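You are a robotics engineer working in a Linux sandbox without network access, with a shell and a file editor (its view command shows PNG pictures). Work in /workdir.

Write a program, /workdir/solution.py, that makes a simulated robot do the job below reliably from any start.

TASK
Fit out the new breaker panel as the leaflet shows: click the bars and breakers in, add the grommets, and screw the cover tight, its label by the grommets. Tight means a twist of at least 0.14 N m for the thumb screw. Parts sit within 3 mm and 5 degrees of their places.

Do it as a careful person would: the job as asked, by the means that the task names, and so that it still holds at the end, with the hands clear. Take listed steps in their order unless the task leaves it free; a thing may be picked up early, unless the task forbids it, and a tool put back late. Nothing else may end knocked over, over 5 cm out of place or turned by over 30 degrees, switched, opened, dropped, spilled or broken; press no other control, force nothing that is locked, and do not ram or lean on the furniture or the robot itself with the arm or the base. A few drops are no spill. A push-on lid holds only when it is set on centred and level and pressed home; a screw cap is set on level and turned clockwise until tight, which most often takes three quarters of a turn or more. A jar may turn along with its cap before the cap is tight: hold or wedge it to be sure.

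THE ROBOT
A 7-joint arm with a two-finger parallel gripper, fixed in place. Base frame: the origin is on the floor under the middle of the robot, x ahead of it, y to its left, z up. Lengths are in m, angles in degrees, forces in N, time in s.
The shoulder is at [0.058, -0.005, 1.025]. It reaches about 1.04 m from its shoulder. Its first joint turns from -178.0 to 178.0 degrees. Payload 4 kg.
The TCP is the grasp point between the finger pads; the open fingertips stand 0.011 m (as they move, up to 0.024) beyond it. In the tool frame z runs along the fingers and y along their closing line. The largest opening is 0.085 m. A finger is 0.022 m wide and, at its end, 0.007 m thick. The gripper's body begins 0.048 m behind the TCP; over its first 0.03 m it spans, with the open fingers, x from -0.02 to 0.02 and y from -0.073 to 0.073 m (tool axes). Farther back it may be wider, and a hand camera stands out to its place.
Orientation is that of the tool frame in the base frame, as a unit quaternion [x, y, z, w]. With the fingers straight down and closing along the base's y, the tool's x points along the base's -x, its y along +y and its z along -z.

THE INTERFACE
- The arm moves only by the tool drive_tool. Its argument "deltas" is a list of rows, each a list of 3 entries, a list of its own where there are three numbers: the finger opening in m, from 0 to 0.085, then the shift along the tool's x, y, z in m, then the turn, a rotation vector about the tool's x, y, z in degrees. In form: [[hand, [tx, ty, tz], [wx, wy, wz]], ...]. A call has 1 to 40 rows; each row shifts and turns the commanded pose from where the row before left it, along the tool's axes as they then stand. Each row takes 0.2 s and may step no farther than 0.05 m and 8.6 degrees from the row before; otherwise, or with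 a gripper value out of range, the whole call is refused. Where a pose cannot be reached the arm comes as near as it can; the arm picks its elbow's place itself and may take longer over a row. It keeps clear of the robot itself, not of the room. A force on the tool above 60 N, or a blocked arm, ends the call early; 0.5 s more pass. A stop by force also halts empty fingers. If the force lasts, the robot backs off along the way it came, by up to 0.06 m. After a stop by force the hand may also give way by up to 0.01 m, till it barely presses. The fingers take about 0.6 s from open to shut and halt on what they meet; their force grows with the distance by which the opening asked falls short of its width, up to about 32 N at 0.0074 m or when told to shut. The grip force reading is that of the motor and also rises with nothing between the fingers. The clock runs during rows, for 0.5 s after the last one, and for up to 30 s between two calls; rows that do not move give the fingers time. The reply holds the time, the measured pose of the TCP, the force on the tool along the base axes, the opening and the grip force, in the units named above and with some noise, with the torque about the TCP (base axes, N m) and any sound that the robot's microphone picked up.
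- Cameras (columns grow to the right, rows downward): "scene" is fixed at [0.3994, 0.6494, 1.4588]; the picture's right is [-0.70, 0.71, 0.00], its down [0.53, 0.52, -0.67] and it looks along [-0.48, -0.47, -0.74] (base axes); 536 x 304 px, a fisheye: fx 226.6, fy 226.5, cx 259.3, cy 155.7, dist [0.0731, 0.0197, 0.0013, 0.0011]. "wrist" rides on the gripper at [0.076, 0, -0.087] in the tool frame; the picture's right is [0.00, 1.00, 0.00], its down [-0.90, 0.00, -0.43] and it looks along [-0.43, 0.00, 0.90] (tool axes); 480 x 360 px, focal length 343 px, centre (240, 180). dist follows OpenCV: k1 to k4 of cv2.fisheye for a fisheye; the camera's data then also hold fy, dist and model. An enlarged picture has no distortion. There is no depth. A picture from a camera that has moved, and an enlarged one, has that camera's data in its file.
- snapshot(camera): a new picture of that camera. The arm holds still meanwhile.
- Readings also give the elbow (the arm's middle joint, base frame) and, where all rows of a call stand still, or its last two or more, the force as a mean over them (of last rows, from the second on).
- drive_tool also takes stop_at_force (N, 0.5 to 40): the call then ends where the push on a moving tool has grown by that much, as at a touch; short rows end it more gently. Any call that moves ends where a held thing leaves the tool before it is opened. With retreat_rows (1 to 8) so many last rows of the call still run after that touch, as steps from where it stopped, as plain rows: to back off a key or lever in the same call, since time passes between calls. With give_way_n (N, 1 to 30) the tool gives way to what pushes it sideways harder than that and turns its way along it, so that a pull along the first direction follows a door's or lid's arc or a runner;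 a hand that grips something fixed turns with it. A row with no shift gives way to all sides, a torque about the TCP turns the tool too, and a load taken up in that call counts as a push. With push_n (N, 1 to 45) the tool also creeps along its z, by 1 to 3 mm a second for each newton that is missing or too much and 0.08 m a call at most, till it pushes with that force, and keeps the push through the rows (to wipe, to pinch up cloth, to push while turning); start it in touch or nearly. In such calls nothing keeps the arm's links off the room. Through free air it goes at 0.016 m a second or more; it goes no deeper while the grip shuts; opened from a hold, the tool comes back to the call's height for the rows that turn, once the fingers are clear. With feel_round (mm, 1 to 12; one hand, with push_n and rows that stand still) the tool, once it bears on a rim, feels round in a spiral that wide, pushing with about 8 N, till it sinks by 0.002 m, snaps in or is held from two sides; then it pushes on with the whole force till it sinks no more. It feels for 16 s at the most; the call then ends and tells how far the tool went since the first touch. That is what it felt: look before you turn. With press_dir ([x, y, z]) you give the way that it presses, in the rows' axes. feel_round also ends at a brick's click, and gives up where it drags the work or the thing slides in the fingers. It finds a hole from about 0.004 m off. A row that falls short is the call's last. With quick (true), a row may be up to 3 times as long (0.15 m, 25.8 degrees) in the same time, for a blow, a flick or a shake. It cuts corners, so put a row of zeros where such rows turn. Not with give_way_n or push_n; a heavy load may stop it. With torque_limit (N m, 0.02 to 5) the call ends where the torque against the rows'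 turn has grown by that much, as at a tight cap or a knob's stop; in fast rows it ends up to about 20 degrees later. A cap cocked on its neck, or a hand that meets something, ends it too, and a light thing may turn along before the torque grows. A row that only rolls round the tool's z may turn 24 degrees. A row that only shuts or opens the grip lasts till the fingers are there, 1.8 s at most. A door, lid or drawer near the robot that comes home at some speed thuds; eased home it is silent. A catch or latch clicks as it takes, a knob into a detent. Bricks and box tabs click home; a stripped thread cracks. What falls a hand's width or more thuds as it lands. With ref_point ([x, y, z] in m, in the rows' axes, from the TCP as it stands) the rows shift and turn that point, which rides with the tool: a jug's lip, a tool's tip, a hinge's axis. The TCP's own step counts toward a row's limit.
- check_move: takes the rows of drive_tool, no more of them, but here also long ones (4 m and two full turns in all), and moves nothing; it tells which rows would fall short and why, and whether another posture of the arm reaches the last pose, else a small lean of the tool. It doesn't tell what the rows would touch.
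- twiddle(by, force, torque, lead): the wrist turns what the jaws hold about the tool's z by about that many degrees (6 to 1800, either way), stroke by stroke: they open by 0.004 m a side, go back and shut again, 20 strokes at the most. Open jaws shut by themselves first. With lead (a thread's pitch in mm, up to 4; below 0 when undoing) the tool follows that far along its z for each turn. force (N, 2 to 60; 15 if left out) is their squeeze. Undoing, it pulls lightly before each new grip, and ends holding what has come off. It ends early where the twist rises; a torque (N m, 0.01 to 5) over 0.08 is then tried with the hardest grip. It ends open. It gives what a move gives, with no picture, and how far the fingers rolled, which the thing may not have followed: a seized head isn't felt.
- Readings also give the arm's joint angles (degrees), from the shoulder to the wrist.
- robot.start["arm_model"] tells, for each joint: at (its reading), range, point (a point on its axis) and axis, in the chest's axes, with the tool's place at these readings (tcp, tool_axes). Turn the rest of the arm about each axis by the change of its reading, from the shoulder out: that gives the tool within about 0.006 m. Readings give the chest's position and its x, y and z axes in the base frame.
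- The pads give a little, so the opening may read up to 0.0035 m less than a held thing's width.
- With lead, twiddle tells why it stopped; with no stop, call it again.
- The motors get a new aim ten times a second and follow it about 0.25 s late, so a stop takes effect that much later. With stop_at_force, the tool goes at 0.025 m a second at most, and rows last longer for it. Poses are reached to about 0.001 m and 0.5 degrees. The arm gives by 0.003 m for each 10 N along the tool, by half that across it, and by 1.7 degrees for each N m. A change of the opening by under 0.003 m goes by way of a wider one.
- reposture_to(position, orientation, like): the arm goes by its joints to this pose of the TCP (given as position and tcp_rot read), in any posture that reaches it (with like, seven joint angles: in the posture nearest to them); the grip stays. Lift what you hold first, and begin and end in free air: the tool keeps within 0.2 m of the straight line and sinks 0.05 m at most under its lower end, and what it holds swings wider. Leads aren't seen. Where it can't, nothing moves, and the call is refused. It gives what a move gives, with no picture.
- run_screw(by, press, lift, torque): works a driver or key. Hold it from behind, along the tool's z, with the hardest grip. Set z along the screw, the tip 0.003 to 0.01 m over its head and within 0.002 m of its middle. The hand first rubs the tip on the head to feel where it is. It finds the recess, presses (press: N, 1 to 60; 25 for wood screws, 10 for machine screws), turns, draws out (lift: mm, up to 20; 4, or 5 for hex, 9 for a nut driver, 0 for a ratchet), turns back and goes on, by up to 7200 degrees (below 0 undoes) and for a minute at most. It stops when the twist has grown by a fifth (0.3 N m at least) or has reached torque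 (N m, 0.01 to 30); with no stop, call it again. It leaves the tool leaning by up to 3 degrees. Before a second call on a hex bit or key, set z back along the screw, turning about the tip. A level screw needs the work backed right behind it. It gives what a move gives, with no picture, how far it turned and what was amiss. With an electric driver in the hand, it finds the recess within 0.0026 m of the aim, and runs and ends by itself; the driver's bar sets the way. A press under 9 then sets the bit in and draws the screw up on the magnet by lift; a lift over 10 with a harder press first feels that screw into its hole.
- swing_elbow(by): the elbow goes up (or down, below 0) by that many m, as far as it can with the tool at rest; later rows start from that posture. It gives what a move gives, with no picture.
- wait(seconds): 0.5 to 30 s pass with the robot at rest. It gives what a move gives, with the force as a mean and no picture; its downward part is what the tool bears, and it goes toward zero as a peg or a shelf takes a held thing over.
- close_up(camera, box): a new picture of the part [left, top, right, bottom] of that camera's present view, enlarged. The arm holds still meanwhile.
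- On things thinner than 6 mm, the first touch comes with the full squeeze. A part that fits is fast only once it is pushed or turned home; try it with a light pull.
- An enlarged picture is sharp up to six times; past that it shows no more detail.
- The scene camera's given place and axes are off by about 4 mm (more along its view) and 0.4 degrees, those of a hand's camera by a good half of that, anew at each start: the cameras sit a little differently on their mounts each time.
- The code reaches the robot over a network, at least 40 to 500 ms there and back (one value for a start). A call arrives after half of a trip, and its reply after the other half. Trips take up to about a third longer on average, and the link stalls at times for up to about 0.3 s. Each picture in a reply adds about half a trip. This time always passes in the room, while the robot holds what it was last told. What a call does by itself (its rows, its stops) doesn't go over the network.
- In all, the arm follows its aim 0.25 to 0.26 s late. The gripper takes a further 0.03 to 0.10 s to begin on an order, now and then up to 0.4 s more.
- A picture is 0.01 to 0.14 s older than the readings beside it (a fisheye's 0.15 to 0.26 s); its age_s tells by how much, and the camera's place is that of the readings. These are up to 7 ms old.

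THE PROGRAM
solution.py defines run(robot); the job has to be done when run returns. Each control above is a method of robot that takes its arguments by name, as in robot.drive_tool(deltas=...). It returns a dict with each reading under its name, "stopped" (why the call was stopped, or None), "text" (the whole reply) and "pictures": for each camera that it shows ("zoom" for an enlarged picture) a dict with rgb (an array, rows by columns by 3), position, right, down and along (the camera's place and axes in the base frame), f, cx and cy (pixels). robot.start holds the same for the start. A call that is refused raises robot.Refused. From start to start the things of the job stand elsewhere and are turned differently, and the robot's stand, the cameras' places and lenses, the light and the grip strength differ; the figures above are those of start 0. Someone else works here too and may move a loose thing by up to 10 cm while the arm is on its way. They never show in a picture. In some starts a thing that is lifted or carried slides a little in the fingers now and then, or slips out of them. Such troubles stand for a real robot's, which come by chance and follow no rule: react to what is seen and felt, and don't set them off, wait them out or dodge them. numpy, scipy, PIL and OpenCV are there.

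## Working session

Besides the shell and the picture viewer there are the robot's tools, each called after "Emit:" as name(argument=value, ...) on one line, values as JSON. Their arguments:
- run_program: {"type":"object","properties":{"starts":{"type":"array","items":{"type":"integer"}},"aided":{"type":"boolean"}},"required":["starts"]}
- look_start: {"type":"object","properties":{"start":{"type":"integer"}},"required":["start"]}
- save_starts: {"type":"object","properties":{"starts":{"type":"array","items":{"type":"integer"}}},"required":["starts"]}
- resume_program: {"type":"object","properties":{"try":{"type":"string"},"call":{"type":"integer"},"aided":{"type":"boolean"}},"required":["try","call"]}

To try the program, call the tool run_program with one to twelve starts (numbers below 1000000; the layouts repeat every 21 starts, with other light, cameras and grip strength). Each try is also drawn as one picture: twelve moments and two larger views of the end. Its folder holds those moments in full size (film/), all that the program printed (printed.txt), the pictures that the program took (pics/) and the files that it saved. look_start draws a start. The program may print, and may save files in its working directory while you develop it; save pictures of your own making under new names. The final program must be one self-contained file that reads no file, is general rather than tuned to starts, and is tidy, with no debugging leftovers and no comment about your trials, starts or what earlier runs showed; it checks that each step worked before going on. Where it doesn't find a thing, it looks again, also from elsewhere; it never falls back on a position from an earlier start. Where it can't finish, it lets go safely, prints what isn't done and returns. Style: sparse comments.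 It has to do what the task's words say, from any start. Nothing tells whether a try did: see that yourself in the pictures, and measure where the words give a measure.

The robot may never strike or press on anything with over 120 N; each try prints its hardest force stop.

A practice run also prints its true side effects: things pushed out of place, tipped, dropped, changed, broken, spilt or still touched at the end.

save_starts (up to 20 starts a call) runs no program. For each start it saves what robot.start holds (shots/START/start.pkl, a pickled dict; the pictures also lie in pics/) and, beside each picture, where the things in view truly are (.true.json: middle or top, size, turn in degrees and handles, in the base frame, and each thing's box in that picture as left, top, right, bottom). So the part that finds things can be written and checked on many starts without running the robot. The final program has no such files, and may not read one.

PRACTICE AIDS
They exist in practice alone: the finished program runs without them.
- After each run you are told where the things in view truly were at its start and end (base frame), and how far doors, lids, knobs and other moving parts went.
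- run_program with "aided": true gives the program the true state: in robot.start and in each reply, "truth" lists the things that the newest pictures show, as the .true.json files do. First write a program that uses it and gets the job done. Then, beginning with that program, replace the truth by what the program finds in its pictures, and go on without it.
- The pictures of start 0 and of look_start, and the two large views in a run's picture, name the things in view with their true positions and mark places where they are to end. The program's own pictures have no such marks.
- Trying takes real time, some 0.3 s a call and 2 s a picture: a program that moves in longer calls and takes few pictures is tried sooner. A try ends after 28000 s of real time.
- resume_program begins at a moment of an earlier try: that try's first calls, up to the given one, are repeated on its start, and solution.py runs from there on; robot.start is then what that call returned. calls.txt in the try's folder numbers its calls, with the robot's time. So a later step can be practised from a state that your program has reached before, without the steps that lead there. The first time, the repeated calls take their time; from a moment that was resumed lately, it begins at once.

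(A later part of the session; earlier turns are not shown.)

```bash
cd /workdir; cat src/e_scene.py
```

```text
# ---------------------------------------------------------------- looking round

TABLE_HEIGHT = 0.74
STOCK = ((LEAFLET, 1), (COVER, 1), (STRIP, 1), (DOUBLE, 1), (RED_20, 3), (BLUE_15, 3), (YELLOW_GF, 2), (MAIN, 1),
         (GROUND_BAR, 1), (NEUTRAL_BAR, 1), (GROMMET, 3), (SCREW, 4), (REST, 2))
FIXTURES = (LEAFLET, STRIP, REST)
UNSEEN_PARTS = Solids.of([(-650, 650, -275, 400, 0, 90)])
UNSEEN_LEAFLET = Solids.of([(-330, 380, 105, 400, 0, 130), (-330, 380, 170, 400, 0, 270)])
RISES = np.r_[0:120:7, 135, 160, 190, 240, 300] * MM
TOUR = ((-380, 100, 420), (-380, -120, 420), (-100, -170, 360), (150, -170, 360), (430, -100, 450), (430, 50, 450))
WIDE_TOUR = tuple((x, y, 340) for y, xs in ((-170, range(-520, 521, 208)), (20, range(520, -521, -208)), (230, (-520, -320, 480)))
                  for x in xs)


class Failure(Exception):
    """The job cannot go on."""


class Mishap(Exception):
    """A step went wrong, and another try may mend it."""


class Thing:
    """pose is None while it is lost; last is where to look first."""

    def __init__(self, shape):
        self.shape, self.pose, self.last, self.views = shape, None, None, []
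        self.placed = self.fast = False

    @property
    def middle(self):
        return self.pose.of(self.shape.middle)

    def lose(self):
        if self.pose is not None and not self.fast:
            self.last, self.pose, self.placed, self.views = self.middle, None, False, []


class Sighting:
    """A pose fitted to pictures, and how well they bear it out."""

    def __init__(self, evidence, pose, slack, reaches):
        shape = evidence.shape
        self.pose, fits = align(shape, pose, evidence.views, slack, reaches)
        poses = Pose.stack([self.pose])
        colour, area, edge, length, busy = evidence.terms(poses)[:, 0]
        self.fit, self.colour, self.edge = fits.mean(), colour / (area + 1e-9), edge / (length + 1e-9)
        self.lead = min([(colour - rival.terms(poses)[0, 0]) / (area + 1e-9) for rival in evidence.rivals], default=1)
        self.mistaken = self.lead < -0.02
        self.merit = np.sum(fits - 0.4) / len(shape.edges) + 0.5 * colour / shape.skin[:, 6].sum()
        if slack is FREE:
            # The smaller a thing, the likelier it fits some tilted pose by chance.
            self.merit /= 1 + 0.003 / shape.radius
        self.share = len(fits) / len(shape.edges)
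        coloured = self.colour > (-0.3 if shape in FIXTURES and self.edge > 0.6 else 0.05)
        self.likely = self.fit > 0.45 and self.colour > 0 and self.share > 0.1 and not self.mistaken
        self.sound = self.fit > 0.58 and self.edge > 0.28 and self.share > 0.2 and coloured and not self.mistaken


class Scout:
    """Knows where things are, and moves the hand among them."""

    def __init__(self, robot):
        self.arm, self.random = Arm(robot), np.random.default_rng(1)
        self.panel, self.table, self.surveyed = None, TABLE_HEIGHT, False
        self.things = [Thing(shape) for shape, count in STOCK for _ in range(count)]

    def known(self, *without):
        return [thing for thing in self.things if thing.pose is not None and thing not in without]

    def solids(self, *without):
        if self.panel is None:
            return Solids.of([(-2000, 2000, -2000, 2000, 0, self.table / MM + 150)])
        fixed = [PANEL.solids, BENCH] + [UNSEEN_PARTS] * (not self.surveyed) + [UNSEEN_LEAFLET] * (self.things[0].pose is None)
        return Solids.join([Solids.join(fixed).at(self.panel)] + [t.shape.solids.at(t.pose) for t in self.known(*without)])

    def scenery(self, *without):
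        return Solids.join([PANEL.looks.at(self.panel), BENCH.at(self.panel)]
                           + [t.shape.looks.at(t.pose) for t in self.known(*without)])

    def on_panel(self, x, y, z=0):
        return self.panel.of(np.array([x, y, z]) * MM)

    def from_edge(self, points):
        """How far points are inside the bench's outline."""
        top = BENCH[:1].at(self.panel)
        return (top.half[0] - np.abs((points - top.centre[0]) @ top.R[0]))[..., :2].min(-1)

    def passable(self, route, body, world, margin):
        """Whether the route is in reach and keeps the margin; straight over its ends, their own room will do."""
        strain = self.arm.strain(route)
        if strain.max() > max(1, strain[0] + 0.05):
            return False
        gap = gaps(body, route, world, margin + MM).min(1)
        sweep = np.linalg.norm(np.diff(route.of(body.centre)[..., :2], axis=0), axis=-1).min(1)
        gone = np.r_[0, np.cumsum(sweep + 0.0004 * angle_of(transposed(route.R[:-1]) @ route.R[1:]))]
        wanted = np.minimum(margin, np.minimum(gap[0] + 0.4 * gone, gap[-1] + 0.4 * (gone[-1] - gone)))
        return bool(np.all(gap >= wanted - 3e-4))

    def arch(self, stops, body, world, margin, spread):
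        """A way along the stops, lifted no higher than it takes to clear the world."""
        arm = self.arm
        legs = [arm.route([b], a, 0.02, 8)[1:] for a, b in zip(stops, stops[1:])]
        base, corners = Pose.join([Pose.stack(stops[:1])] + legs), np.cumsum([len(leg) for leg in legs])
        spans, z = arm.posture(base)[1], base.p[:, 2].copy()
        waiting, needs = np.arange(len(base)), np.full(len(base), -np.inf)
        for rise in RISES:
            clear = gaps(body, arm.drawn_in(base[waiting].raised(rise), spans[waiting]), world, margin + MM).min(1) > margin
            needs[waiting[clear]] = z[waiting[clear]] + rise if rise else -np.inf
            waiting = waiting[~clear]
            if not len(waiting):
                break
        else:
            return None
        z, bends = np.maximum(z, maximum_filter1d(needs, spread)), [0]
        while bends[-1] < len(z) - 1:
            slopes = (z[bends[-1] + 1:] - z[bends[-1]]) / np.arange(1, len(z) - bends[-1])
            bends.append(bends[-1] + 1 + np.nonzero(slopes > slopes.max() - 1e-6)[0][-1])
        index = np.union1d(bends, corners)
        lifted = arm.drawn_in(base[index].moved(np.outer(np.interp(index, bends, z[bends]) - base.p[index, 2], UP)), spans[index])
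        return [lifted[i] for i in range(len(index)) if i or z[0] > base.p[0, 2]] + stops[-1:] * int(z[-1] > base.p[-1, 2])

    def way(self, end, body, world, margin=0.015, start=None, laden=False, over=()):
        """The stops of a short and clear way, best over one of the given spots; or None."""
        arm, start = self.arm, start or self.arm.aim
        half, plans = arm.line(start, end, 2)[1], [[start, end], [start, start.backed(0.05), end.backed(0.05), end]]
        for radius, turns in itertools.product((0.66, 0.56, 0.46), ([half.R], [plumb(half.R)], [plumb(start.R), plumb(end.R)])):
            hub = np.r_[arm.shoulder[:2] + unit((half.p - arm.shoulder)[:2]) * radius, half.p[2]]
            plans.append([start] + [Pose(hub, R) for R in turns] + [end])

        def length(stops):
            poses = Pose.stack(stops)
            overboard = max(0.05 - self.from_edge(poses.p[1:]).min(), 0) if laden else 0
            return np.linalg.norm(np.diff(poses.p, axis=0), axis=1).sum() + 0.01 * len(stops) + 10 * overboard

        if self.passable(arm.route([end], start, 0.01, 4), body, world, margin):
            return [end]
        plans = [[start, Pose(np.r_[spot[:2], half.p[2]], half.R), end] for spot in over] + sorted(plans, key=length)
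        for plan, spread in itertools.product(plans, (3, 11)):
            stops = self.arch(plan, body, world, margin + 0.004, spread)
            if stops and self.passable(arm.route(stops, start, 0.01, 4), body, world, margin):
                return stops
        return None

    def travel(self, end, settle=2):
        """Takes the empty hand to a pose."""
        arm = self.arm
        for _ in range(3):
            stops = self.way(end, hand_shape(max(arm.opening, arm.width)), self.solids())
            if stops is None:
                return False
            if arm.move(*stops, settle=settle):
                return True
            log('travel stopped', arm.stopped)
            if arm.stopped != 'fell short':
                arm.move(arm.aim.backed(0.02).raised(0.01))
        return False

    def viewpoints(self, target, distance, leans, others=()):
        """Clear poses that look at the target, the handiest and most unlike the other views first."""
        arm = self.arm
        poses = Pose.stack([arm.viewpoint(target, distance, heading, lean, roll) for lean in leans
                            for heading in range(0, 360, 30) for roll in range(0, 360 if lean else 1, 45)])
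        strain, world = arm.strain(poses), self.solids()
        room = gaps(hand_shape(arm.opening), poses, world, 0.04).min(1)
        keep = (strain < 0.7) & (room > 0.016)
        poses, cost = poses[keep], (strain + 20 * (0.04 - room))[keep]
        eyes = (poses * arm.lens).p
        cost += np.linalg.norm(poses.p - arm.aim.p, axis=1) + angle_of(poses.R @ arm.aim.R.T) / 150
        cost += np.abs(arm.posture(poses)[0][:, 6] - arm.joints[6]) / 400
        for view in others:
            cost += 1.5 * np.maximum(1 - between(eyes - target, view.pose.p - target) / 45, 0)
        cost += [3 * (world.distances(np.linspace(target + UP * 0.012, eye, 12)[2:]).min() < 0.002) for eye in eyes]
        return [poses[i] for i in np.argsort(cost)]

    def look_at(self, target, distance, leans=(15, 30), others=(), size=None):
        for extra in (0, 0.07, 0.15):
            for pose in self.viewpoints(target, distance + extra, leans + (40, 50) * (extra > 0), others)[:4]:
                if self.travel(pose):
                    return self.arm.picture(target if size else None, size)
        return self.arm.picture()

    def unfold(self):
        """Brings the arm into the elbow-up posture that the plans assume."""
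        arm = self.arm
        heading = np.degrees(np.arctan2(*(arm.pose.p - arm.shoulder)[1::-1]))
        pose = self.overview(np.clip(heading, -35, 15))
        if abs(arm.joints[2]) > 8 and abs(arm.joints[0] - heading) > 90 or not arm.move(pose):
            arm.reposture(pose)
        if abs(arm.joints[2]) > 8:
            arm.reposture(pose)

    def overview(self, heading):
        return self.arm.viewpoint(np.r_[about(2, heading)[:2, 0] * 0.66, self.table], 0.52, heading, 12)

    def fit_panel(self, views):
        for view in views:
            view.expect(Solids.of([(-3000, 3000, -3000, 3000, 0, self.table / MM, WOOD)]))
        found = Evidence(PANEL, views, self.random).search(
            lambda n: about(2, self.random.uniform(0, 360, n)), Floor(self.table), lambda p: p[:, 0] > 0.1, 5000)
        slack = (0.01, 0.01, 0.003, 0.005, 0.005, 0.1)
        fits = [align(PANEL, pose, views, slack, (8, 5, 3, 2, 1.5, 1)) for pose in found[:3]]
        if not fits:
            return None, 0
        best = max(fits, key=lambda fit: fit[1].mean())[0]
        fits += [align(PANEL, best * Pose([x * PITCH * MM, 0, 0]), views, slack, (4, 3, 2, 1)) for x in (-1, -0.5, 0.5, 1)]
        return max(((pose, fit.mean()) for pose, fit in fits), key=lambda fit: fit[1])

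    def find_panel(self):
        arm = self.arm
        self.unfold()
        here = np.degrees(np.arctan2(*arm.pose.p[1::-1]))
        for heading in sorted((-35, 15), key=lambda h: abs(h - here)) + [-10, -60, 40, -85, 65]:
            self.travel(self.overview(heading))
            view = arm.picture()
            pose, fit = self.fit_panel([view])
            log('panel fit', fit)
            if fit > 0.6 and view.shows(pose.of(PANEL.corners)).mean() > 0.7:
                self.panel, arm.tone = pose, view.tone
                views = self.calibrate(view)
                if views:
                    return views
                self.panel, self.table, arm.mount, arm.bias = None, TABLE_HEIGHT, Pose(), EYE
        raise Failure("the panel's box was not found")

    def calibrate(self, first):
        """Measures the box and the camera's seat on the hand together, from unlike views."""
        arm, views = self.arm, [first]
        for _ in range(5):
            poses = self.viewpoints(self.on_panel(0, 0, 40), 0.31, (10, 25, 38), views)
            unlike = [min(angle_of(pose.R @ view.tool.R.T) for view in views) for pose in poses]
            for i in sorted(range(len(poses)), key=lambda i: i / len(poses) - min(unlike[i], 80) / 60)[:6]:
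                if self.travel(poses[i], settle=3):
                    views.append(arm.picture())
                    break
        slack = (0.01, 0.01, 0.003, 0.002, 0.002, 0.1)
        for reaches in ((10, 7, 5, 4, 3, 3), (3, 2, 1.5, 1, 0.7, 0.5, 0.5)):
            pose, fit = align(PANEL, self.panel, views, slack, reaches, calibrate=True)
            self.panel = Pose(pose.p, about(2, pose.yaw))
        self.table, arm.tone = self.panel.p[2] - 0.0004, np.median([view.tone for view in views], 0)
        log('calibrated', fit.mean(), self.panel.p, self.panel.yaw, arm.mount.p * 1000, turn_vector(arm.mount.R), turn_vector(arm.bias))
        arm.aim = arm.pose
        return views if fit.mean() > 0.72 else None

    def evidence(self, shape, views, *without):
        world, loose = self.scenery(*without), {thing.shape for thing in self.things if not thing.fast}
        rivals = [other for kind in KINDS if shape in kind for other in kind if other is not shape and other in loose]
        return Evidence(shape, [view.expect(world, self.panel) for view in views], self.random, rivals)

    def levels(self):
        """The heights on which things can lie flat: the bench's, and the cover's once it is on."""
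        return np.array([self.table] + [t.pose.p[2] + 0.003 for t in self.things if t.shape is COVER and t.placed])

    def settled(self, shape, pose):
        level = min(self.levels(), key=lambda level: abs(pose.of(shape.corners)[:, 2].min() - level))
        return shape.levelled(pose, level) or pose

    def slack(self, shape, pose):
        if shape in (COVER, LEAFLET) or np.abs(pose.of(shape.corners)[:, 2].min() - self.levels()).min() > 1e-4:
            return FREE
        return (0.01, 0.01, 0.003) + FLAT[3:] if shape is SCREW and pose.R[2, 2] > 0.99 else FLAT

    def sight(self, evidence, pose, twins=()):
        """The best fit of the shape near the pose, or near one of its twins."""
        shape, slack = evidence.shape, self.slack(evidence.shape, pose)
        found = [Sighting(evidence, pose, slack, (12, 8, 5, 4) * (shape in (COVER, LEAFLET)) + (3, 2, 1.5, 1, 0.7))]
        for twin in [found[0].pose * twin for twin in twins]:
            if slack is not FREE:
                twin = shape.resting(*twin.of(shape.middle)[:2], self.table, twin.R)
            found.append(Sighting(evidence, twin, slack, (2, 1.5, 1, 0.7)))
        return max(found, key=lambda sighting: sighting.merit)

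    def take_stock(self, views):
        """Looks in the pictures for all that is not found yet, standing as it is set out; gives the doubtful spots."""
        doubts = []
        for shape, _ in STOCK:
            wanted = [thing for thing in self.things if thing.shape is shape and thing.pose is None]
            if not wanted:
                continue
            evidence, spread = self.evidence(shape, views), 6 if shape in FIXTURES else 180
            poses = evidence.search(lambda n: about(2, self.panel.yaw + self.random.uniform(-spread, spread, n)) @ shape.rests[0],
                                    Floor(self.table + 0.012 * (shape is COVER)), lambda p: self.from_edge(p) > -0.03,
                                    1500 * len(wanted) + 1000, 3 * len(wanted) + 2)
            found = [self.sight(evidence, pose, [twin for twin in shape.twins if twin.R[2, 2] > 0.9]) for pose in poses]
            for seen in sorted(found, key=lambda seen: -seen.merit):
                log(' stock', shape.name, self.panel.inverse().of(seen.pose.p) / MM, seen.fit, seen.colour, seen.edge, seen.merit, seen.share, self.intrusion(shape, seen.pose) / MM, len(wanted) and seen.sound and seen.merit > 0.2 and self.intrusion(shape, seen.pose) < 0.004)
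                if wanted and seen.merit > 0.1 and self.intrusion(shape, seen.pose) < 0.004:
                    if seen.sound and seen.merit > 0.2:
                        wanted.pop(0).pose = seen.pose
                    elif seen.fit > 0.45 and seen.colour > 0.1 and not seen.mistaken and shape not in FIXTURES:
                        doubts.append((shape, seen.pose.of(shape.middle)))
        return doubts

    def intrusion(self, shape, pose, *without):
        """How deep the shape would stand in the box or in a known thing; screws stand in the strip and in the corners."""
        others = [PANEL.solids.at(self.panel)] + [thing.shape.solids.at(thing.pose) for thing in self.known(*without)]
        return -gaps(shape.solids[:1] if shape is SCREW else shape.solids, Pose.stack([pose]), Solids.join(others)).min()

    def lost(self):
        return [thing for thing in self.things if thing.pose is None and thing.shape not in FIXTURES]

    def clear_up(self, doubts):
        for shape, spot in doubts[:5]:
            if any(thing.shape is shape for thing in self.lost()):
                self.take_stock(self.look_twice(spot, 0.2 + shape.radius))

    def survey(self):
        views = self.find_panel()
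        views += [self.look_at(self.on_panel(x, y), distance * MM) for x, y, distance in TOUR]
        views.append(self.look_at(self.on_panel(0, 200, 150), 0.42, (40, 50)))
        self.clear_up(self.take_stock(views))
        for first in range(0, len(WIDE_TOUR), 3):
            if self.lost():
                more = [self.look_at(self.on_panel(x, y), distance * MM, (10, 20))
                        for x, y, distance in WIDE_TOUR[first:first + 3]]
                self.clear_up(self.take_stock(views[:6] + more))
        self.surveyed = True

    def any_turns(self, shape, flat):
        """A source of random turns; many are square to the box, as things in it often lie."""
        def turns(n):
            random = self.random
            yaws = self.panel.yaw + 90 * random.integers(4, size=n) + random.normal(size=n) * random.choice((6, 60, 60), n)
            R = about(2, yaws) @ shape.rests[random.integers(len(shape.rests), size=n)]
            return R if flat else turn(random.normal(size=(n, 3)) * random.choice((8, 30, 60), (n, 1)) * [1, 1, 0]) @ R
        return turns

    def polish(self, evidence, seen):
        """Jolts a sighting or turns it over and fits it anew, to get out of a nearly right pose."""
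        shape, random = evidence.shape, self.random
        for flip in ([shape.turned(Pose(), R) for R in [EYE] + HALF_TURNS[2:]] + shape.twins) * 5:
            jolted = shape.turned(seen.pose * flip, turn(random.normal(size=3) * 8)).moved(random.normal(size=3) * 0.003)
            seen = max(seen, Sighting(evidence, jolted, FREE, (6, 4, 3, 2, 1.5, 1, 0.7)), key=lambda seen: seen.merit)
        return self.sight(evidence, self.settled(shape, seen.pose))

    def hunt(self, thing, views, centre, radius):
        """Sightings of a thing that may lie in any way, on the bench or on other things; the best first."""
        shape, evidence = thing.shape, self.evidence(thing.shape, views, thing)

        def within(points):
            return np.linalg.norm((points - centre)[:, :2], axis=1) < radius

        def best_of(found):
            found = [seen for seen in found if not seen.mistaken and self.intrusion(shape, seen.pose, thing) < 0.012]
            return sorted(found, key=lambda seen: -seen.merit)

        def sightings(poses):
            return [self.sight(evidence, self.settled(shape, pose), shape.twins) for pose in poses]

        heaps, found = Floor(self.table, self.solids(thing), centre), []
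        for level in self.levels():
            found += sightings(evidence.search(self.any_turns(shape, True), Floor(level), within, 12000, 8)[:3])
        for key in [shape.key] + [shape.solids.colour[0]] * 2:
            found += sightings(evidence.search(self.any_turns(shape, False), heaps, within, 30000, 10, True, key)[:5])
            found = best_of(found)
            found = best_of([self.polish(evidence, seen) for seen in found[:1]] + found)
            if found and found[0].sound and found[0].fit > 0.7:
                break
        log(*[f'\n    hunt {shape.name} {fmt(self.panel.inverse().of(seen.pose.of(shape.middle)) / MM)} {fmt(seen.pose.R[2])} {fmt(np.array([seen.fit, seen.colour, seen.edge, seen.merit, seen.share]) * 100)} {fmt(self.intrusion(shape, seen.pose, thing) / MM)}' for seen in found[:4]])
        return found

    def look_twice(self, target, distance, others=()):
        first = self.look_at(target, distance, (15, 25), others)
        return [first, self.look_at(target, distance, (15, 25), [*others, first])]

    def follow_fixture(self, thing, views):
        """Fits a fixture anew where it may have been pushed."""
        evidence, was = self.evidence(thing.shape, views, thing), thing.pose
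        best = Sighting(evidence, was, FLAT, (3, 2, 1.5, 1))
        log(' fixture', thing.shape.name, best.share, best.fit, best.colour, best.edge, best.merit)
        if best.share > 0.2 and not best.sound:
            floor = Floor(was.of(thing.shape.corners)[:, 2].min())
            for pose in evidence.search(lambda n: about(2, self.random.uniform(-20, 20, n)) @ was.R, floor,
                                        lambda p: np.linalg.norm(p - was.p, axis=1) < thing.shape.radius + 0.15, 6000):
                seen = Sighting(evidence, pose, FLAT, (12, 8, 5, 4, 3, 2, 1.5, 1))
                log('   new', (seen.pose.p - was.p) @ self.panel.R / MM, seen.share, seen.fit, seen.colour, seen.edge, seen.merit, seen.sound)
                if seen.sound and seen.merit > best.merit + 0.03 and np.linalg.norm(seen.pose.p - was.p) < 0.12:
                    thing.pose, best = seen.pose, seen

    def review(self, views, centre, radius, *without):
        """Gives up the places of parts near the centre that the pictures no longer bear out."""
        for thing in self.known(*without):
            if thing.shape in FIXTURES:
                if len(views) > 1 and thing.shape.solids.at(thing.pose).distances(centre[None]).min() < radius / 2:
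                    self.follow_fixture(thing, views)
            elif not thing.fast and np.linalg.norm(thing.middle - centre) < radius \
                    and any(view.shows(thing.middle, 25) for view in views):
                seen = Sighting(self.evidence(thing.shape, views, thing), thing.pose, FLAT, (3, 2, 1.5, 1))
                log(' review', thing.shape.name, len(views), seen.share, seen.fit, seen.colour, seen.edge, (seen.pose.p - thing.pose.p) / MM)
                if seen.share > 0.2 * len(views) and (seen.fit < 0.42 and seen.edge < 0.2 or seen.lead < -0.2):
                    thing.lose()

    def pin_down(self, thing, rough):
        """Looks at a rough sighting from ever more sides, till the pictures bear it out or belie it."""
        shape, views = thing.shape, []
        for _ in range(3):
            thing.pose = rough.pose
            views += self.look_twice(thing.middle, 0.17 + shape.radius, views)
            found = self.hunt(thing, views, thing.middle, 0.05 + shape.radius)
            found.append(self.sight(self.evidence(shape, views, thing), rough.pose, shape.twins))
            rough = max(found, key=lambda seen: seen.merit)
            keep(self, 'found' if rough.sound else 'rough', views[-1], shape, rough.pose)
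            if rough.sound and rough.merit > 0.05 * len(views):
                thing.pose, thing.views = rough.pose, views
                return True
            if not rough.likely:
                break
        thing.pose = None
        return False

    def seek(self, thing):
        """Finds a lost thing: first round where it was, then all over the bench."""
        self.arm.grip(0.085)
        spots, seen = [np.r_[thing.last[:2], self.table + 0.03]] * 3 if thing.last is not None else [], []
        for i, spot in enumerate(spots + [self.on_panel(x, y, 30) for x, y, _ in WIDE_TOUR]):
            views = self.look_twice(spot, 0.3 + thing.shape.radius, seen if i < len(spots) else ())
            seen = seen * (i < len(spots)) + views
            self.review(views, spot, 0.25)
            for rough in [rough for rough in self.hunt(thing, seen, spot, 0.2) if rough.likely][:1]:
                if self.pin_down(thing, rough):
                    return
        raise Failure(f'a {thing.shape.name} is nowhere to be found')

    def measure(self, thing):
        """Measures a thing from two sides."""
        views = self.look_twice(thing.middle, 0.2 + thing.shape.radius)
        seen = self.sight(self.evidence(thing.shape, views, thing), thing.pose)
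        log(' measure', thing.shape.name, seen.fit, seen.colour, seen.edge, (seen.pose.p - thing.pose.p) @ self.panel.R / MM, turn_vector(seen.pose.R @ thing.pose.R.T) @ self.panel.R)
        keep(self, 'measure', views[-1], thing.shape, seen.pose)
        if not seen.sound:
            thing.lose()
            raise Mishap(f'the {thing.shape.name} is not where it was')
        thing.pose, thing.views = seen.pose, views
```

```bash
cd /workdir; cat src/g_job.py
```

```text
# ---------------------------------------------------------------- handling

HEAD, THREAD, LEAD = 0.019, 0.005, 0.0008
TIGHT, HARD = 0.145, 0.24
INSIDE = Solids.of([(-157, 157, -92, 92, 0, 200)])
TRIES = ((1, 0), (-1, 0), (0, 1), (0, -1), (1, 1), (-1, -1), (1, -1), (-1, 1), (2, 0), (-2, 0), (0, 2), (0, -2))


class Seat:
    """A place in the box (mm): where a part ends, from where it goes in and how hard it is pushed.
    Where reach is short, a part may go in tilted toward the front."""

    def __init__(self, shape, x, y, z, entry, push, clicks=False, aside=0, tilts=(0,)):
        self.shape, self.spot, self.push, self.clicks, self.tilts = shape, np.array([x, y, z]) * MM, push, clicks, tilts
        self.entry, self.aside, self.thing = entry * MM, aside * MM, None
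        self.hover = np.array([self.aside, 0, self.entry + 0.012])

    @property
    def filled(self):
        return self.thing is not None and self.thing.placed


def leaflet_seats():
    """Bars, breakers from the left, grommets, cover and screws, in the leaflet's order."""
    seats = [Seat(NEUTRAL_BAR, 0, 65, SEAT, 5.5, 10, True, tilts=(0, 1.5, 3, 4.5)), Seat(GROUND_BAR, 0, -65, SEAT, 5.5, 10, True)]
    left = -6 * PITCH
    for shape in (MAIN, DOUBLE, RED_20, BLUE_15, YELLOW_GF, RED_20, RED_20, BLUE_15, YELLOW_GF, BLUE_15):
        width = PITCH * (2 if shape in (MAIN, DOUBLE) else 1)
        seats.append(Seat(shape, left + width / 2, 0, BUS, 6.5, 14, True, 15))
        left += width
    seats += [Seat(GROMMET, x, -93, NOTCH, RIM - NOTCH, 8) for x in (-80, 0, 80)]
    seats += [Seat(COVER, 0, 0, RIM, 10, 4)]
    return seats + [Seat(SCREW, x, y, RIM - 6, 9, 3) for x, y in HOLES]


class Crank:
    """The arc on which the tool goes round a screw, clockwise from begin to end (degrees)."""

    def __init__(self, arm, seated, hold, begin, end):
        self.arm, self.seated, self.hold, self.begin, self.end = arm, seated, hold, begin, end
        self.start = seated * Pose(R=about(2, begin)) * hold
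        self.pace = 18 if np.linalg.norm(hold.p[:2]) < MM and hold.R[2, 2] < -0.999 else 8.2

    @property
    def angle(self):
        return self.begin + 20 - (self.begin + 20 - (self.seated.inverse() * self.arm.pose * self.hold.inverse()).yaw) % 360

    def swivel(self, to, pace, sink=0, **options):
        angles = np.linspace(self.angle, to, int(abs(to - self.angle) / pace) + 2)
        arc = self.seated * Pose(np.outer(np.linspace(0, sink, len(angles)), -UP), about(2, angles)) * self.hold
        self.arm.follow(Pose.join([Pose.stack([self.arm.pose]), arc[1:]]), quick=pace > 8.5, **options)

    def twist(self, by, pace, torque):
        """Turns on by that much or to the arc's end; True if the screw withstands the torque."""
        to = max(self.angle - by, self.end)
        self.swivel(to, pace, 0.0003 + (self.angle - to) / 360 * LEAD, torque_limit=torque)
        return 'torque' in self.arm.stopped

    def go_back(self):
        self.swivel(self.begin, self.pace, settle=1)
        if np.linalg.norm(self.arm.pose.p - self.start.p) > 0.0015 or angle_of(self.arm.pose.R @ self.start.R.T) > 3:
            self.arm.home_in(self.start, 0.001, 2)


class Fitter(Planner):
    def __init__(self, robot):
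        super().__init__(robot)
        self.seats = leaflet_seats()
        self.held = self.hold = self.width = None

    @property
    def held_pose(self):
        return self.arm.pose * self.hold.inverse()

    def opening_for(self, tool, width, world):
        """The widest useful opening that keeps the fingers off the neighbours."""
        rooms = np.array([0.009, 0.006, 0.0045, ROOM])
        tools = Pose.stack([tool])
        gap = np.array([self.room(tools, width, world, room)[0] for room in rooms])
        return min(width + 2 * rooms[np.argmax(gap >= min(gap[-1], 0.004) - 3e-4)], 0.085)

    def inspect(self, thing):
        """Measures the thing anew from where the hand is."""
        shape, view = thing.shape, self.arm.picture()
        seen = Sighting(self.evidence(shape, [view], thing), thing.pose, FLAT, (4, 3, 2, 1.5, 1, 0.7))
        log(' inspect', shape.name, seen.fit, seen.colour, seen.edge, (seen.pose.p - thing.pose.p) / MM, turn_vector(seen.pose.R @ thing.pose.R.T)[2])
        keep(self, 'inspect', view, shape, seen.pose)
        if seen.fit < 0.45 or seen.edge < 0.25 and seen.colour < 0.2 or seen.lead < -0.1:
            thing.lose()
            raise Mishap(f'the {shape.name} is not where it was')
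        if thing.last is not None or thing.views:
            thing.views.append(view)
            evidence = self.evidence(shape, thing.views, thing)
            steady, best = self.sight(evidence, thing.pose), self.sight(evidence, thing.pose, shape.twins)
            log(' twins', steady.merit, best.merit)
            if best.merit > steady.merit + 0.02 * len(thing.views):
                thing.pose = best.pose
                raise Mishap(f'the {shape.name} lies otherwise than it seemed')
            if len(thing.views) > 1 and self.slack(shape, thing.pose) is FREE:
                seen = steady
        thing.pose = seen.pose
        self.review([view], thing.middle, 0.15, thing)
        if self.lost():
            raise Mishap('a neighbour is not where it was')

    def approach(self, thing, move):
        """Brings the fingers round the thing, or beside it; gives their opening."""
        arm, world = self.arm, self.solids(thing)

        def opening():
            if move.rough:
                return min(move.width + 2 * move.slop, 0.085)
            return self.opening_for(thing.pose * move.hold, move.width, world)

        arm.opening = opening()
        reached = self.travel((thing.pose * move.hold).backed(0.055))
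        if reached:
            self.inspect(thing)
            tool = thing.pose * move.hold
            if self.room(Pose.stack([tool]), move.width, world, move.slop)[0] < -0.002:
                raise Mishap(f'the {thing.shape.name} needs another grip')
            arm.opening, arm.aim = opening(), arm.pose
            arm.move(tool.backed(0.04), settle=1)
            if arm.move(tool, step=0.01, stop_at_force=5) or np.linalg.norm(arm.pose.p - tool.p) < 0.003:
                arm.home_in(tool, 0.0008, 2)
                return arm.opening
            log(' blocked', (arm.pose.p - tool.p) / MM, arm.force, arm.stopped[:40])
            self.let_go(arm.opening)
        self.misses.append(thing.pose * move.hold)
        if reached:
            thing.lose()
        raise Mishap(f'the {thing.shape.name} was not reached')

    def pick(self, thing, move):
        arm, opening = self.arm, self.approach(thing, move)
        tool = thing.pose * move.hold
        arm.grip(move.width - 0.011)
        arm.hold_still(1)
        log(' grip', arm.width / MM, (arm.pose.p - tool.p) / MM, arm.force)
        if not -0.004 - 0.002 * move.rough < arm.width - move.width < (0.02 if move.rough else 0.0028):
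            self.misses.append(tool)
            self.let_go(opening)
            thing.lose()
            raise Mishap(f'the {thing.shape.name} was missed')
        off = arm.pose.R.T @ (tool.p - arm.pose.p)
        twist = turn_vector(arm.pose.R.T @ tool.R)
        self.hold = move.hold * Pose(off * [1, 0, 1], about(1, twist[1])).inverse()
        self.held, self.width, thing.views = thing, max(move.width, arm.width * move.rough), []

    def slide(self, thing, move):
        """Drags or pushes the thing over what it lies on; it has to be looked for afterwards."""
        arm, opening = self.arm, self.approach(thing, move)
        self.misses.append(arm.pose)
        arm.grip(move.width - 0.007)
        start = arm.pose
        arm.move(move.slid(arm.aim).raised(MM), step=0.005, angle=3, stop_at_force=15)
        log(' slid', arm.width / MM, (arm.pose.p - start.p) @ self.panel.R / MM, arm.force, arm.stopped[:40])
        thing.pose = thing.pose.moved((arm.pose.p - start.p) * [1, 1, 0])
        thing.lose()
        if not move.width:
            arm.move(arm.aim.moved(-0.003 * unit(move.push)))
        self.let_go(opening)

    def let_go(self, opening):
        """Opens the fingers and draws them back."""
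        arm = self.arm
        arm.grip(opening)
        self.held = None
        arm.move(arm.aim.backed(0.025), step=0.008, stop_at_force=8)
        arm.move(arm.aim.backed(0.03), step=0.015, settle=2)

    def check_grip(self):
        arm, thing = self.arm, self.held
        if 'left the tool' in arm.stopped or arm.width < arm.opening + min(0.003, 0.4 * self.width):
            thing.pose, self.held = self.held_pose, None
            log(' DROP', thing.shape.name, self.panel.inverse().of(thing.middle) / MM, arm.width, arm.heard)
            thing.lose()
            arm.move(arm.aim.raised(0.06), step=0.02)
            raise Mishap(f'the {thing.shape.name} slipped out of the fingers')

    def carry(self, pose, over=()):
        """Takes the held thing to a pose, low and slowly."""
        arm, thing = self.arm, self.held
        load, world = self.load(thing.shape, self.hold, self.width), self.solids(thing)
        for margin in (0.03,) * (thing.shape is COVER) + (0.014, 0.009, 0.005):
            stops = self.way(pose * self.hold, load, world, margin, laden=True, over=over)
            arrived = stops and arm.move(*stops, step=0.02, angle=4 if thing.shape is COVER else 8.2, settle=2)
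            log(' carry', arrived, arm.force, stops and [q.p[2] - self.table for q in stops], arm.stopped)
            self.check_grip()
            if arrived:
                return
        raise Mishap(f'there is no way to carry the {thing.shape.name}')

    def look_in_hand(self):
        """Measures how the thing sits in the fingers, since it may have slid."""
        arm, shape = self.arm, self.held.shape
        arm.hold_still(1)
        self.check_grip()
        view = arm.picture().expect(self.scenery(self.held))

        def fit(pose, slack):
            pose, fits = align(shape, pose, [view], slack, (2, 1.5, 1, 0.5, 0.3, 0.3), arm.pose.R)
            return fits.mean(), pose

        slack = (0.003, 0.0005, 0.003, 0.05, 0.05, 0.005) if shape is COVER else (0.002, 0.0001, 0.002, 0.002, 0.03, 0.002)
        steady = fit(self.held_pose, (0.0007, 0.0001, 0.0001, 0.002, 0.002, 0.002))[0]
        slid, pose = max((fit(self.held_pose.raised(-slide), slack) for slide in (0, 0.003, 0.006, 0.009)), key=lambda f: f[0])
        log(' in hand', shape.name, steady, slid, (pose.of(shape.middle) - self.held_pose.of(shape.middle)) @ self.panel.R / MM, turn_vector(arm.pose.R.T @ pose.R @ self.held_pose.R.T @ arm.pose.R))
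        keep(self, 'hand', view, shape, self.held_pose)
        if slid > max(steady + 0.12, 0.5):
            self.hold = pose.inverse() * arm.pose

    def lower(self, target, force, beyond):
        """Goes straight down till the force is met; gives the height that is left."""
        arm = self.arm
        arm.move(arm.aim.raised(target.p[2] - self.held_pose.p[2] - beyond), step=0.004, stop_at_force=force, settle=1)
        log(' lower', (self.held_pose.p - target.p) @ self.panel.R / MM, arm.force, arm.heard, arm.stopped[:50])
        self.check_grip()
        return self.held_pose.p[2] - target.p[2]

    def feel(self, target, force):
        self.arm.feel_down(force, 3)
        log(' felt', (self.held_pose.p - target.p) @ self.panel.R / MM, self.arm.force, self.arm.heard)
        self.check_grip()
        return self.held_pose.p[2] - target.p[2]

    def hover(self, pose, within=0.0004):
        self.arm.move(pose * self.hold, step=0.008, settle=1)
        self.check_grip()
        self.arm.home_in(pose * self.hold, within)
        self.check_grip()

    def release(self):
        thing, arm = self.held, self.arm
        thing.pose = self.held_pose
        self.let_go(self.opening_for(arm.pose, self.width, self.solids(thing)))

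    def set_down(self, target):
        thing = self.held
        self.carry(target.raised(0.012))
        self.look_in_hand()
        self.hover(target.raised(0.005), 0.001)
        self.lower(target, 5 if thing.shape is COVER else 2, 0.03)
        self.release()
        thing.pose = self.settled(thing.shape, thing.pose)

    def put_aside(self):
        """Sets down what is in the hand: on a free place, or else right where it is."""
        arm, thing = self.arm, self.held
        thing.pose = self.held_pose
        for target in list(self.havens(thing, self.solids(thing))):
            with contextlib.suppress(Mishap):
                if self.held:
                    self.set_down(target)
        if self.held:
            arm.move(arm.aim.raised(self.table - arm.aim.p[2]), step=0.005, stop_at_force=6)
            self.release()
        thing.lose()

    def holds_fast(self):
        """Tries the part with a light pull."""
        arm = self.arm
        held = not arm.move(arm.aim.raised(0.008), step=0.002, stop_at_force=5)
        log(' pull', held, arm.force, arm.stopped[:50])
        self.check_grip()
        return held

    def push_in(self, seat, target, feeling):
        """One try at pushing the held part home from where it hovers."""
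        arm = self.arm
        left = self.lower(target, seat.push, 0.008)
        for _ in range(feeling):
            if 'snap' not in arm.heard and left > 0.0025:
                left = self.feel(target, seat.push)
        if not seat.clicks:
            return left < (0.01 if seat.shape is GROMMET else 0.0025)
        if 'snap' not in arm.heard and left < 0.0035:
            left = self.lower(target, 2 * seat.push, 0.014)
        return 'snap' in arm.heard or left < 0.001 and self.holds_fast()

    def tap_cover(self, seat, target):
        """Feels how far a screw stands out of the fingers, which a look along it can't tell."""
        arm = self.arm
        spot = target.moved(self.panel.R @ [-0.009 * np.sign(seat.spot[0]), 0, seat.entry - MM])
        self.hover(spot.raised(0.011), 0.001)
        left = self.lower(spot, seat.push, 0.008)
        self.hold = self.held_pose.raised(-left).inverse() * arm.pose
        arm.move(arm.aim.raised(0.004))

    def insert(self, seat, target):
        """Pushes the held part home, trying round about where it lands on an edge."""
        arm, thing = self.arm, self.held
        for i, (dx, dy) in enumerate(((0, 0),) * 2 + TRIES):
            if i in (0, 1, 4, 8):
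                self.tap_cover(seat, target) if seat.shape is SCREW else self.look_in_hand()
            self.hover(target.moved(self.panel.R @ [dx * MM, dy * MM, seat.entry + 0.003]))
            if self.push_in(seat, target, (i < 2 and seat.shape is not COVER) * (1 + (seat.shape is SCREW))):
                self.release()
                thing.pose, thing.fast = target, seat.clicks
                return
            arm.move(arm.aim.raised(target.p[2] + seat.entry + 0.005 - self.held_pose.p[2]), step=0.005)
            self.check_grip()
        self.misses.append(target * self.hold)
        raise Mishap(f'the {thing.shape.name} does not go in')

    def verify(self, thing):
        """Looks whether the part sits where it was put."""
        shape, target = thing.shape, thing.pose
        if shape is COVER:
            self.measure(thing)
            holes = np.c_[HOLES, np.zeros(4)] * MM
            off = thing.pose.of(holes) - target.of(holes)
            log(' holes', off @ self.panel.R / MM)
            if np.linalg.norm(off[:, :2], axis=1).max() > 0.0022 or np.abs(off[:, 2]).max() > 0.0025:
                raise Mishap('the cover is not in its place')
            thing.pose = Pose(np.r_[thing.pose.p[:2], target.p[2]], about(2, thing.pose.yaw))
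        else:
            view = self.arm.picture()
            slack = (0.0007, 0.0007, 0.004) if shape is SCREW else (0.003,) * 3
            seen = Sighting(self.evidence(shape, [view], thing), target, slack + (0.03,) * 3, (3, 2, 1.5, 1, 0.7))
            keep(self, 'placed', view, shape, target)
            off, twist = seen.pose.of(shape.middle) - thing.middle, between(seen.pose.R[:, 2], target.R[:, 2])
            log(' verify', seen.fit, seen.colour, seen.edge, off @ self.panel.R / MM, turn_vector(seen.pose.R @ target.R.T) @ self.panel.R)
            if not thing.fast and (seen.fit < 0.45 or np.linalg.norm(off) > 0.0028 or twist > 5):
                thing.lose()
                raise Mishap(f'the {shape.name} is not in its place')
        thing.placed = True

    def sits_in(self, thing, goal):
        shape = thing.shape
        return np.linalg.norm(thing.middle - goal.of(shape.middle)) < 0.002 and shape.apart(thing.pose.R, goal.R) < 4

    def over_box(self, thing):
        return gaps(thing.shape.solids, Pose.stack([thing.pose]), INSIDE.at(self.panel)).min() < 0

    def advance(self, seat, loose):
        """Makes one move with one of the loose things."""
        thing, move = self.next_move(loose, seat)
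        seat.thing = thing
        if move.push is not None:
            self.slide(thing, move)
            return
        self.pick(thing, move)
        if move.final:
            # Breakers cross the box's side wall at its middle, well away from the bench's edge.
            x, y, _ = self.panel.inverse().of(thing.middle) / MM
            gates = [self.on_panel(np.sign(x) * 200, 10)] if seat.aside and abs(x) > 160 and y < -30 else []
            self.carry(move.target.moved(self.panel.R @ seat.hover), gates)
            self.insert(seat, move.target)
            self.verify(thing)
        else:
            self.set_down(move.target)
            if move.rough:
                thing.lose()

    def install(self, seat):
        shape, goal = seat.shape, self.panel * Pose(seat.spot)
        for _ in range(16):
            try:
                while self.lost():
                    self.seek(self.lost()[0])
                loose = [thing for thing in self.things if thing.shape is shape and not thing.placed]
                loose = [thing for thing in loose if self.over_box(thing)] or loose
                loose.sort(key=lambda thing: (not self.sits_in(thing, goal), thing is not seat.thing,
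                                              np.linalg.norm(thing.middle - goal.p)))
                if shape in (GROMMET, SCREW) and self.sits_in(loose[0], goal):
                    seat.thing, loose[0].pose, loose[0].placed = loose[0], goal, True
                elif shape is COVER and not loose[0].views:
                    self.measure(loose[0])
                else:
                    self.advance(seat, loose)
            except Mishap as mishap:
                log('MISHAP', mishap)
                if self.held:
                    self.put_aside()
            if seat.filled:
                return
        raise Failure(f'the {shape.name} could not be fitted')

    def crank(self, seat):
        """The hold and arc that allow the longest turn about a screw."""
        grips, seated = grips_of(SCREW), self.panel * Pose(seat.spot - UP * THREAD)
        costs = self.options(SCREW, seated * Pose(np.zeros((3, 3)), about(2, [0, 5, 10])), self.solids(seat.thing), 65, 0.01)
        easy = costs.transpose(1, 0, 2).reshape(72, -1) < grips.cost + 3
        runs = np.zeros(easy.shape)
        for i in range(144):
            runs[i % 72] = (runs[(i - 1) % 72] + 1) * easy[i % 72]
        merit = 2 * np.log(np.clip(runs, 0.01, 50)) - 2 * grips.cost - 2 * grips.poses.R[:, 2, 2]
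        merit -= 20 * np.linalg.norm(grips.poses.p[:, :2], axis=1)
        top, g = np.unravel_index(merit.argmax(), merit.shape)
        log(' strokes', runs[top, g] * 5 - 5, grips.poses.p[g] / MM, grips.poses.R[g, :, 2], grips.cost[g])
        if runs[top, g] < 4:
            raise Failure('a thumb screw is out of reach')
        return Crank(self.arm, seated, grips.poses[g], 5 * top, 5 * (top + 1 - min(runs[top, g], 51)))

    def take_crank(self, seat):
        """Brings the open fingers round a screw's head."""
        arm = self.arm
        for _ in range(4):
            if abs(arm.joints[2]) > 20:
                self.travel(self.overview(0))
                self.unfold()
            crank, arm.opening = self.crank(seat), HEAD + 0.009
            if self.travel(crank.start.backed(0.035)):
                if arm.move(crank.start, step=0.008, stop_at_force=6):
                    arm.home_in(crank.start, 0.0006, 3)
                    return crank
                self.let_go(arm.opening)
            self.misses += [crank.start] * 2
        raise Failure('there is no way to a thumb screw')

    def tighten(self, seat):
        """Runs the screw down stroke by stroke till, freshly gripped, it withstands the twist that counts as tight."""
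        arm, crank, turned = self.arm, self.take_crank(seat), 0
        opening, needed = arm.opening, 360 * THREAD / LEAD
        while turned < 2 * needed:
            arm.grip(0)
            if abs(arm.width - HEAD) > 0.004:
                break
            tight = turned > 0.75 * needed and crank.twist(20, 4, TIGHT)
            hard = crank.twist(30, 6, HARD) if tight else crank.twist(360, crank.pace, HARD)
            log('  stroke', int(turned), int(crank.begin - crank.angle), tight, hard, arm.width / MM, arm.force, arm.heard)
            if tight:
                seat.thing.pose, seat.thing.fast = crank.seated, True
                break
            turned += max(crank.begin - crank.angle, 40)
            arm.grip(opening)
            crank.go_back()
        self.let_go(opening)

    def fit_out(self):
        self.survey()
        for count, seat in enumerate(self.seats, 1):
            if seat.shape is COVER:
                self.review(self.look_twice(self.on_panel(0, -60, 60), 0.3), self.panel.p, 0.2)
            for earlier in self.seats[:count]:
                if not earlier.filled:
                    self.install(earlier)
                if seat.shape is SCREW and earlier.shape is GROMMET:
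                    earlier.thing.fast = True
            log('FILLED', count - 1)
        for seat in self.seats[-len(HOLES):]:
            self.tighten(seat)
        self.verify(self.seats[-len(HOLES) - 1].thing)

    def stand_clear(self):
        """Leaves the hand empty, open and above the work."""
        if self.held:
            self.put_aside()
        if self.panel is not None and self.travel(self.overview(0)):
            self.arm.grip(0.085)

    def undone(self):
        missing = [f'{seat.shape.name} not fitted' for seat in self.seats if not seat.filled]
        return missing + ['thumb screw not known to be tight' for seat in self.seats[-len(HOLES):]
                          if seat.filled and not seat.thing.fast]


def run(robot):
    fitter = Fitter(robot)
    for step in (fitter.fit_out, fitter.stand_clear):
        try:
            step()
        except (Failure, Mishap, robot.Refused) as trouble:
            print(f'Stopped: {trouble}.')
    undone = fitter.undone()
    print('Not done: ' + ', '.join(undone) + '.' if undone else 'The panel is fitted out and its cover is tight.')
```

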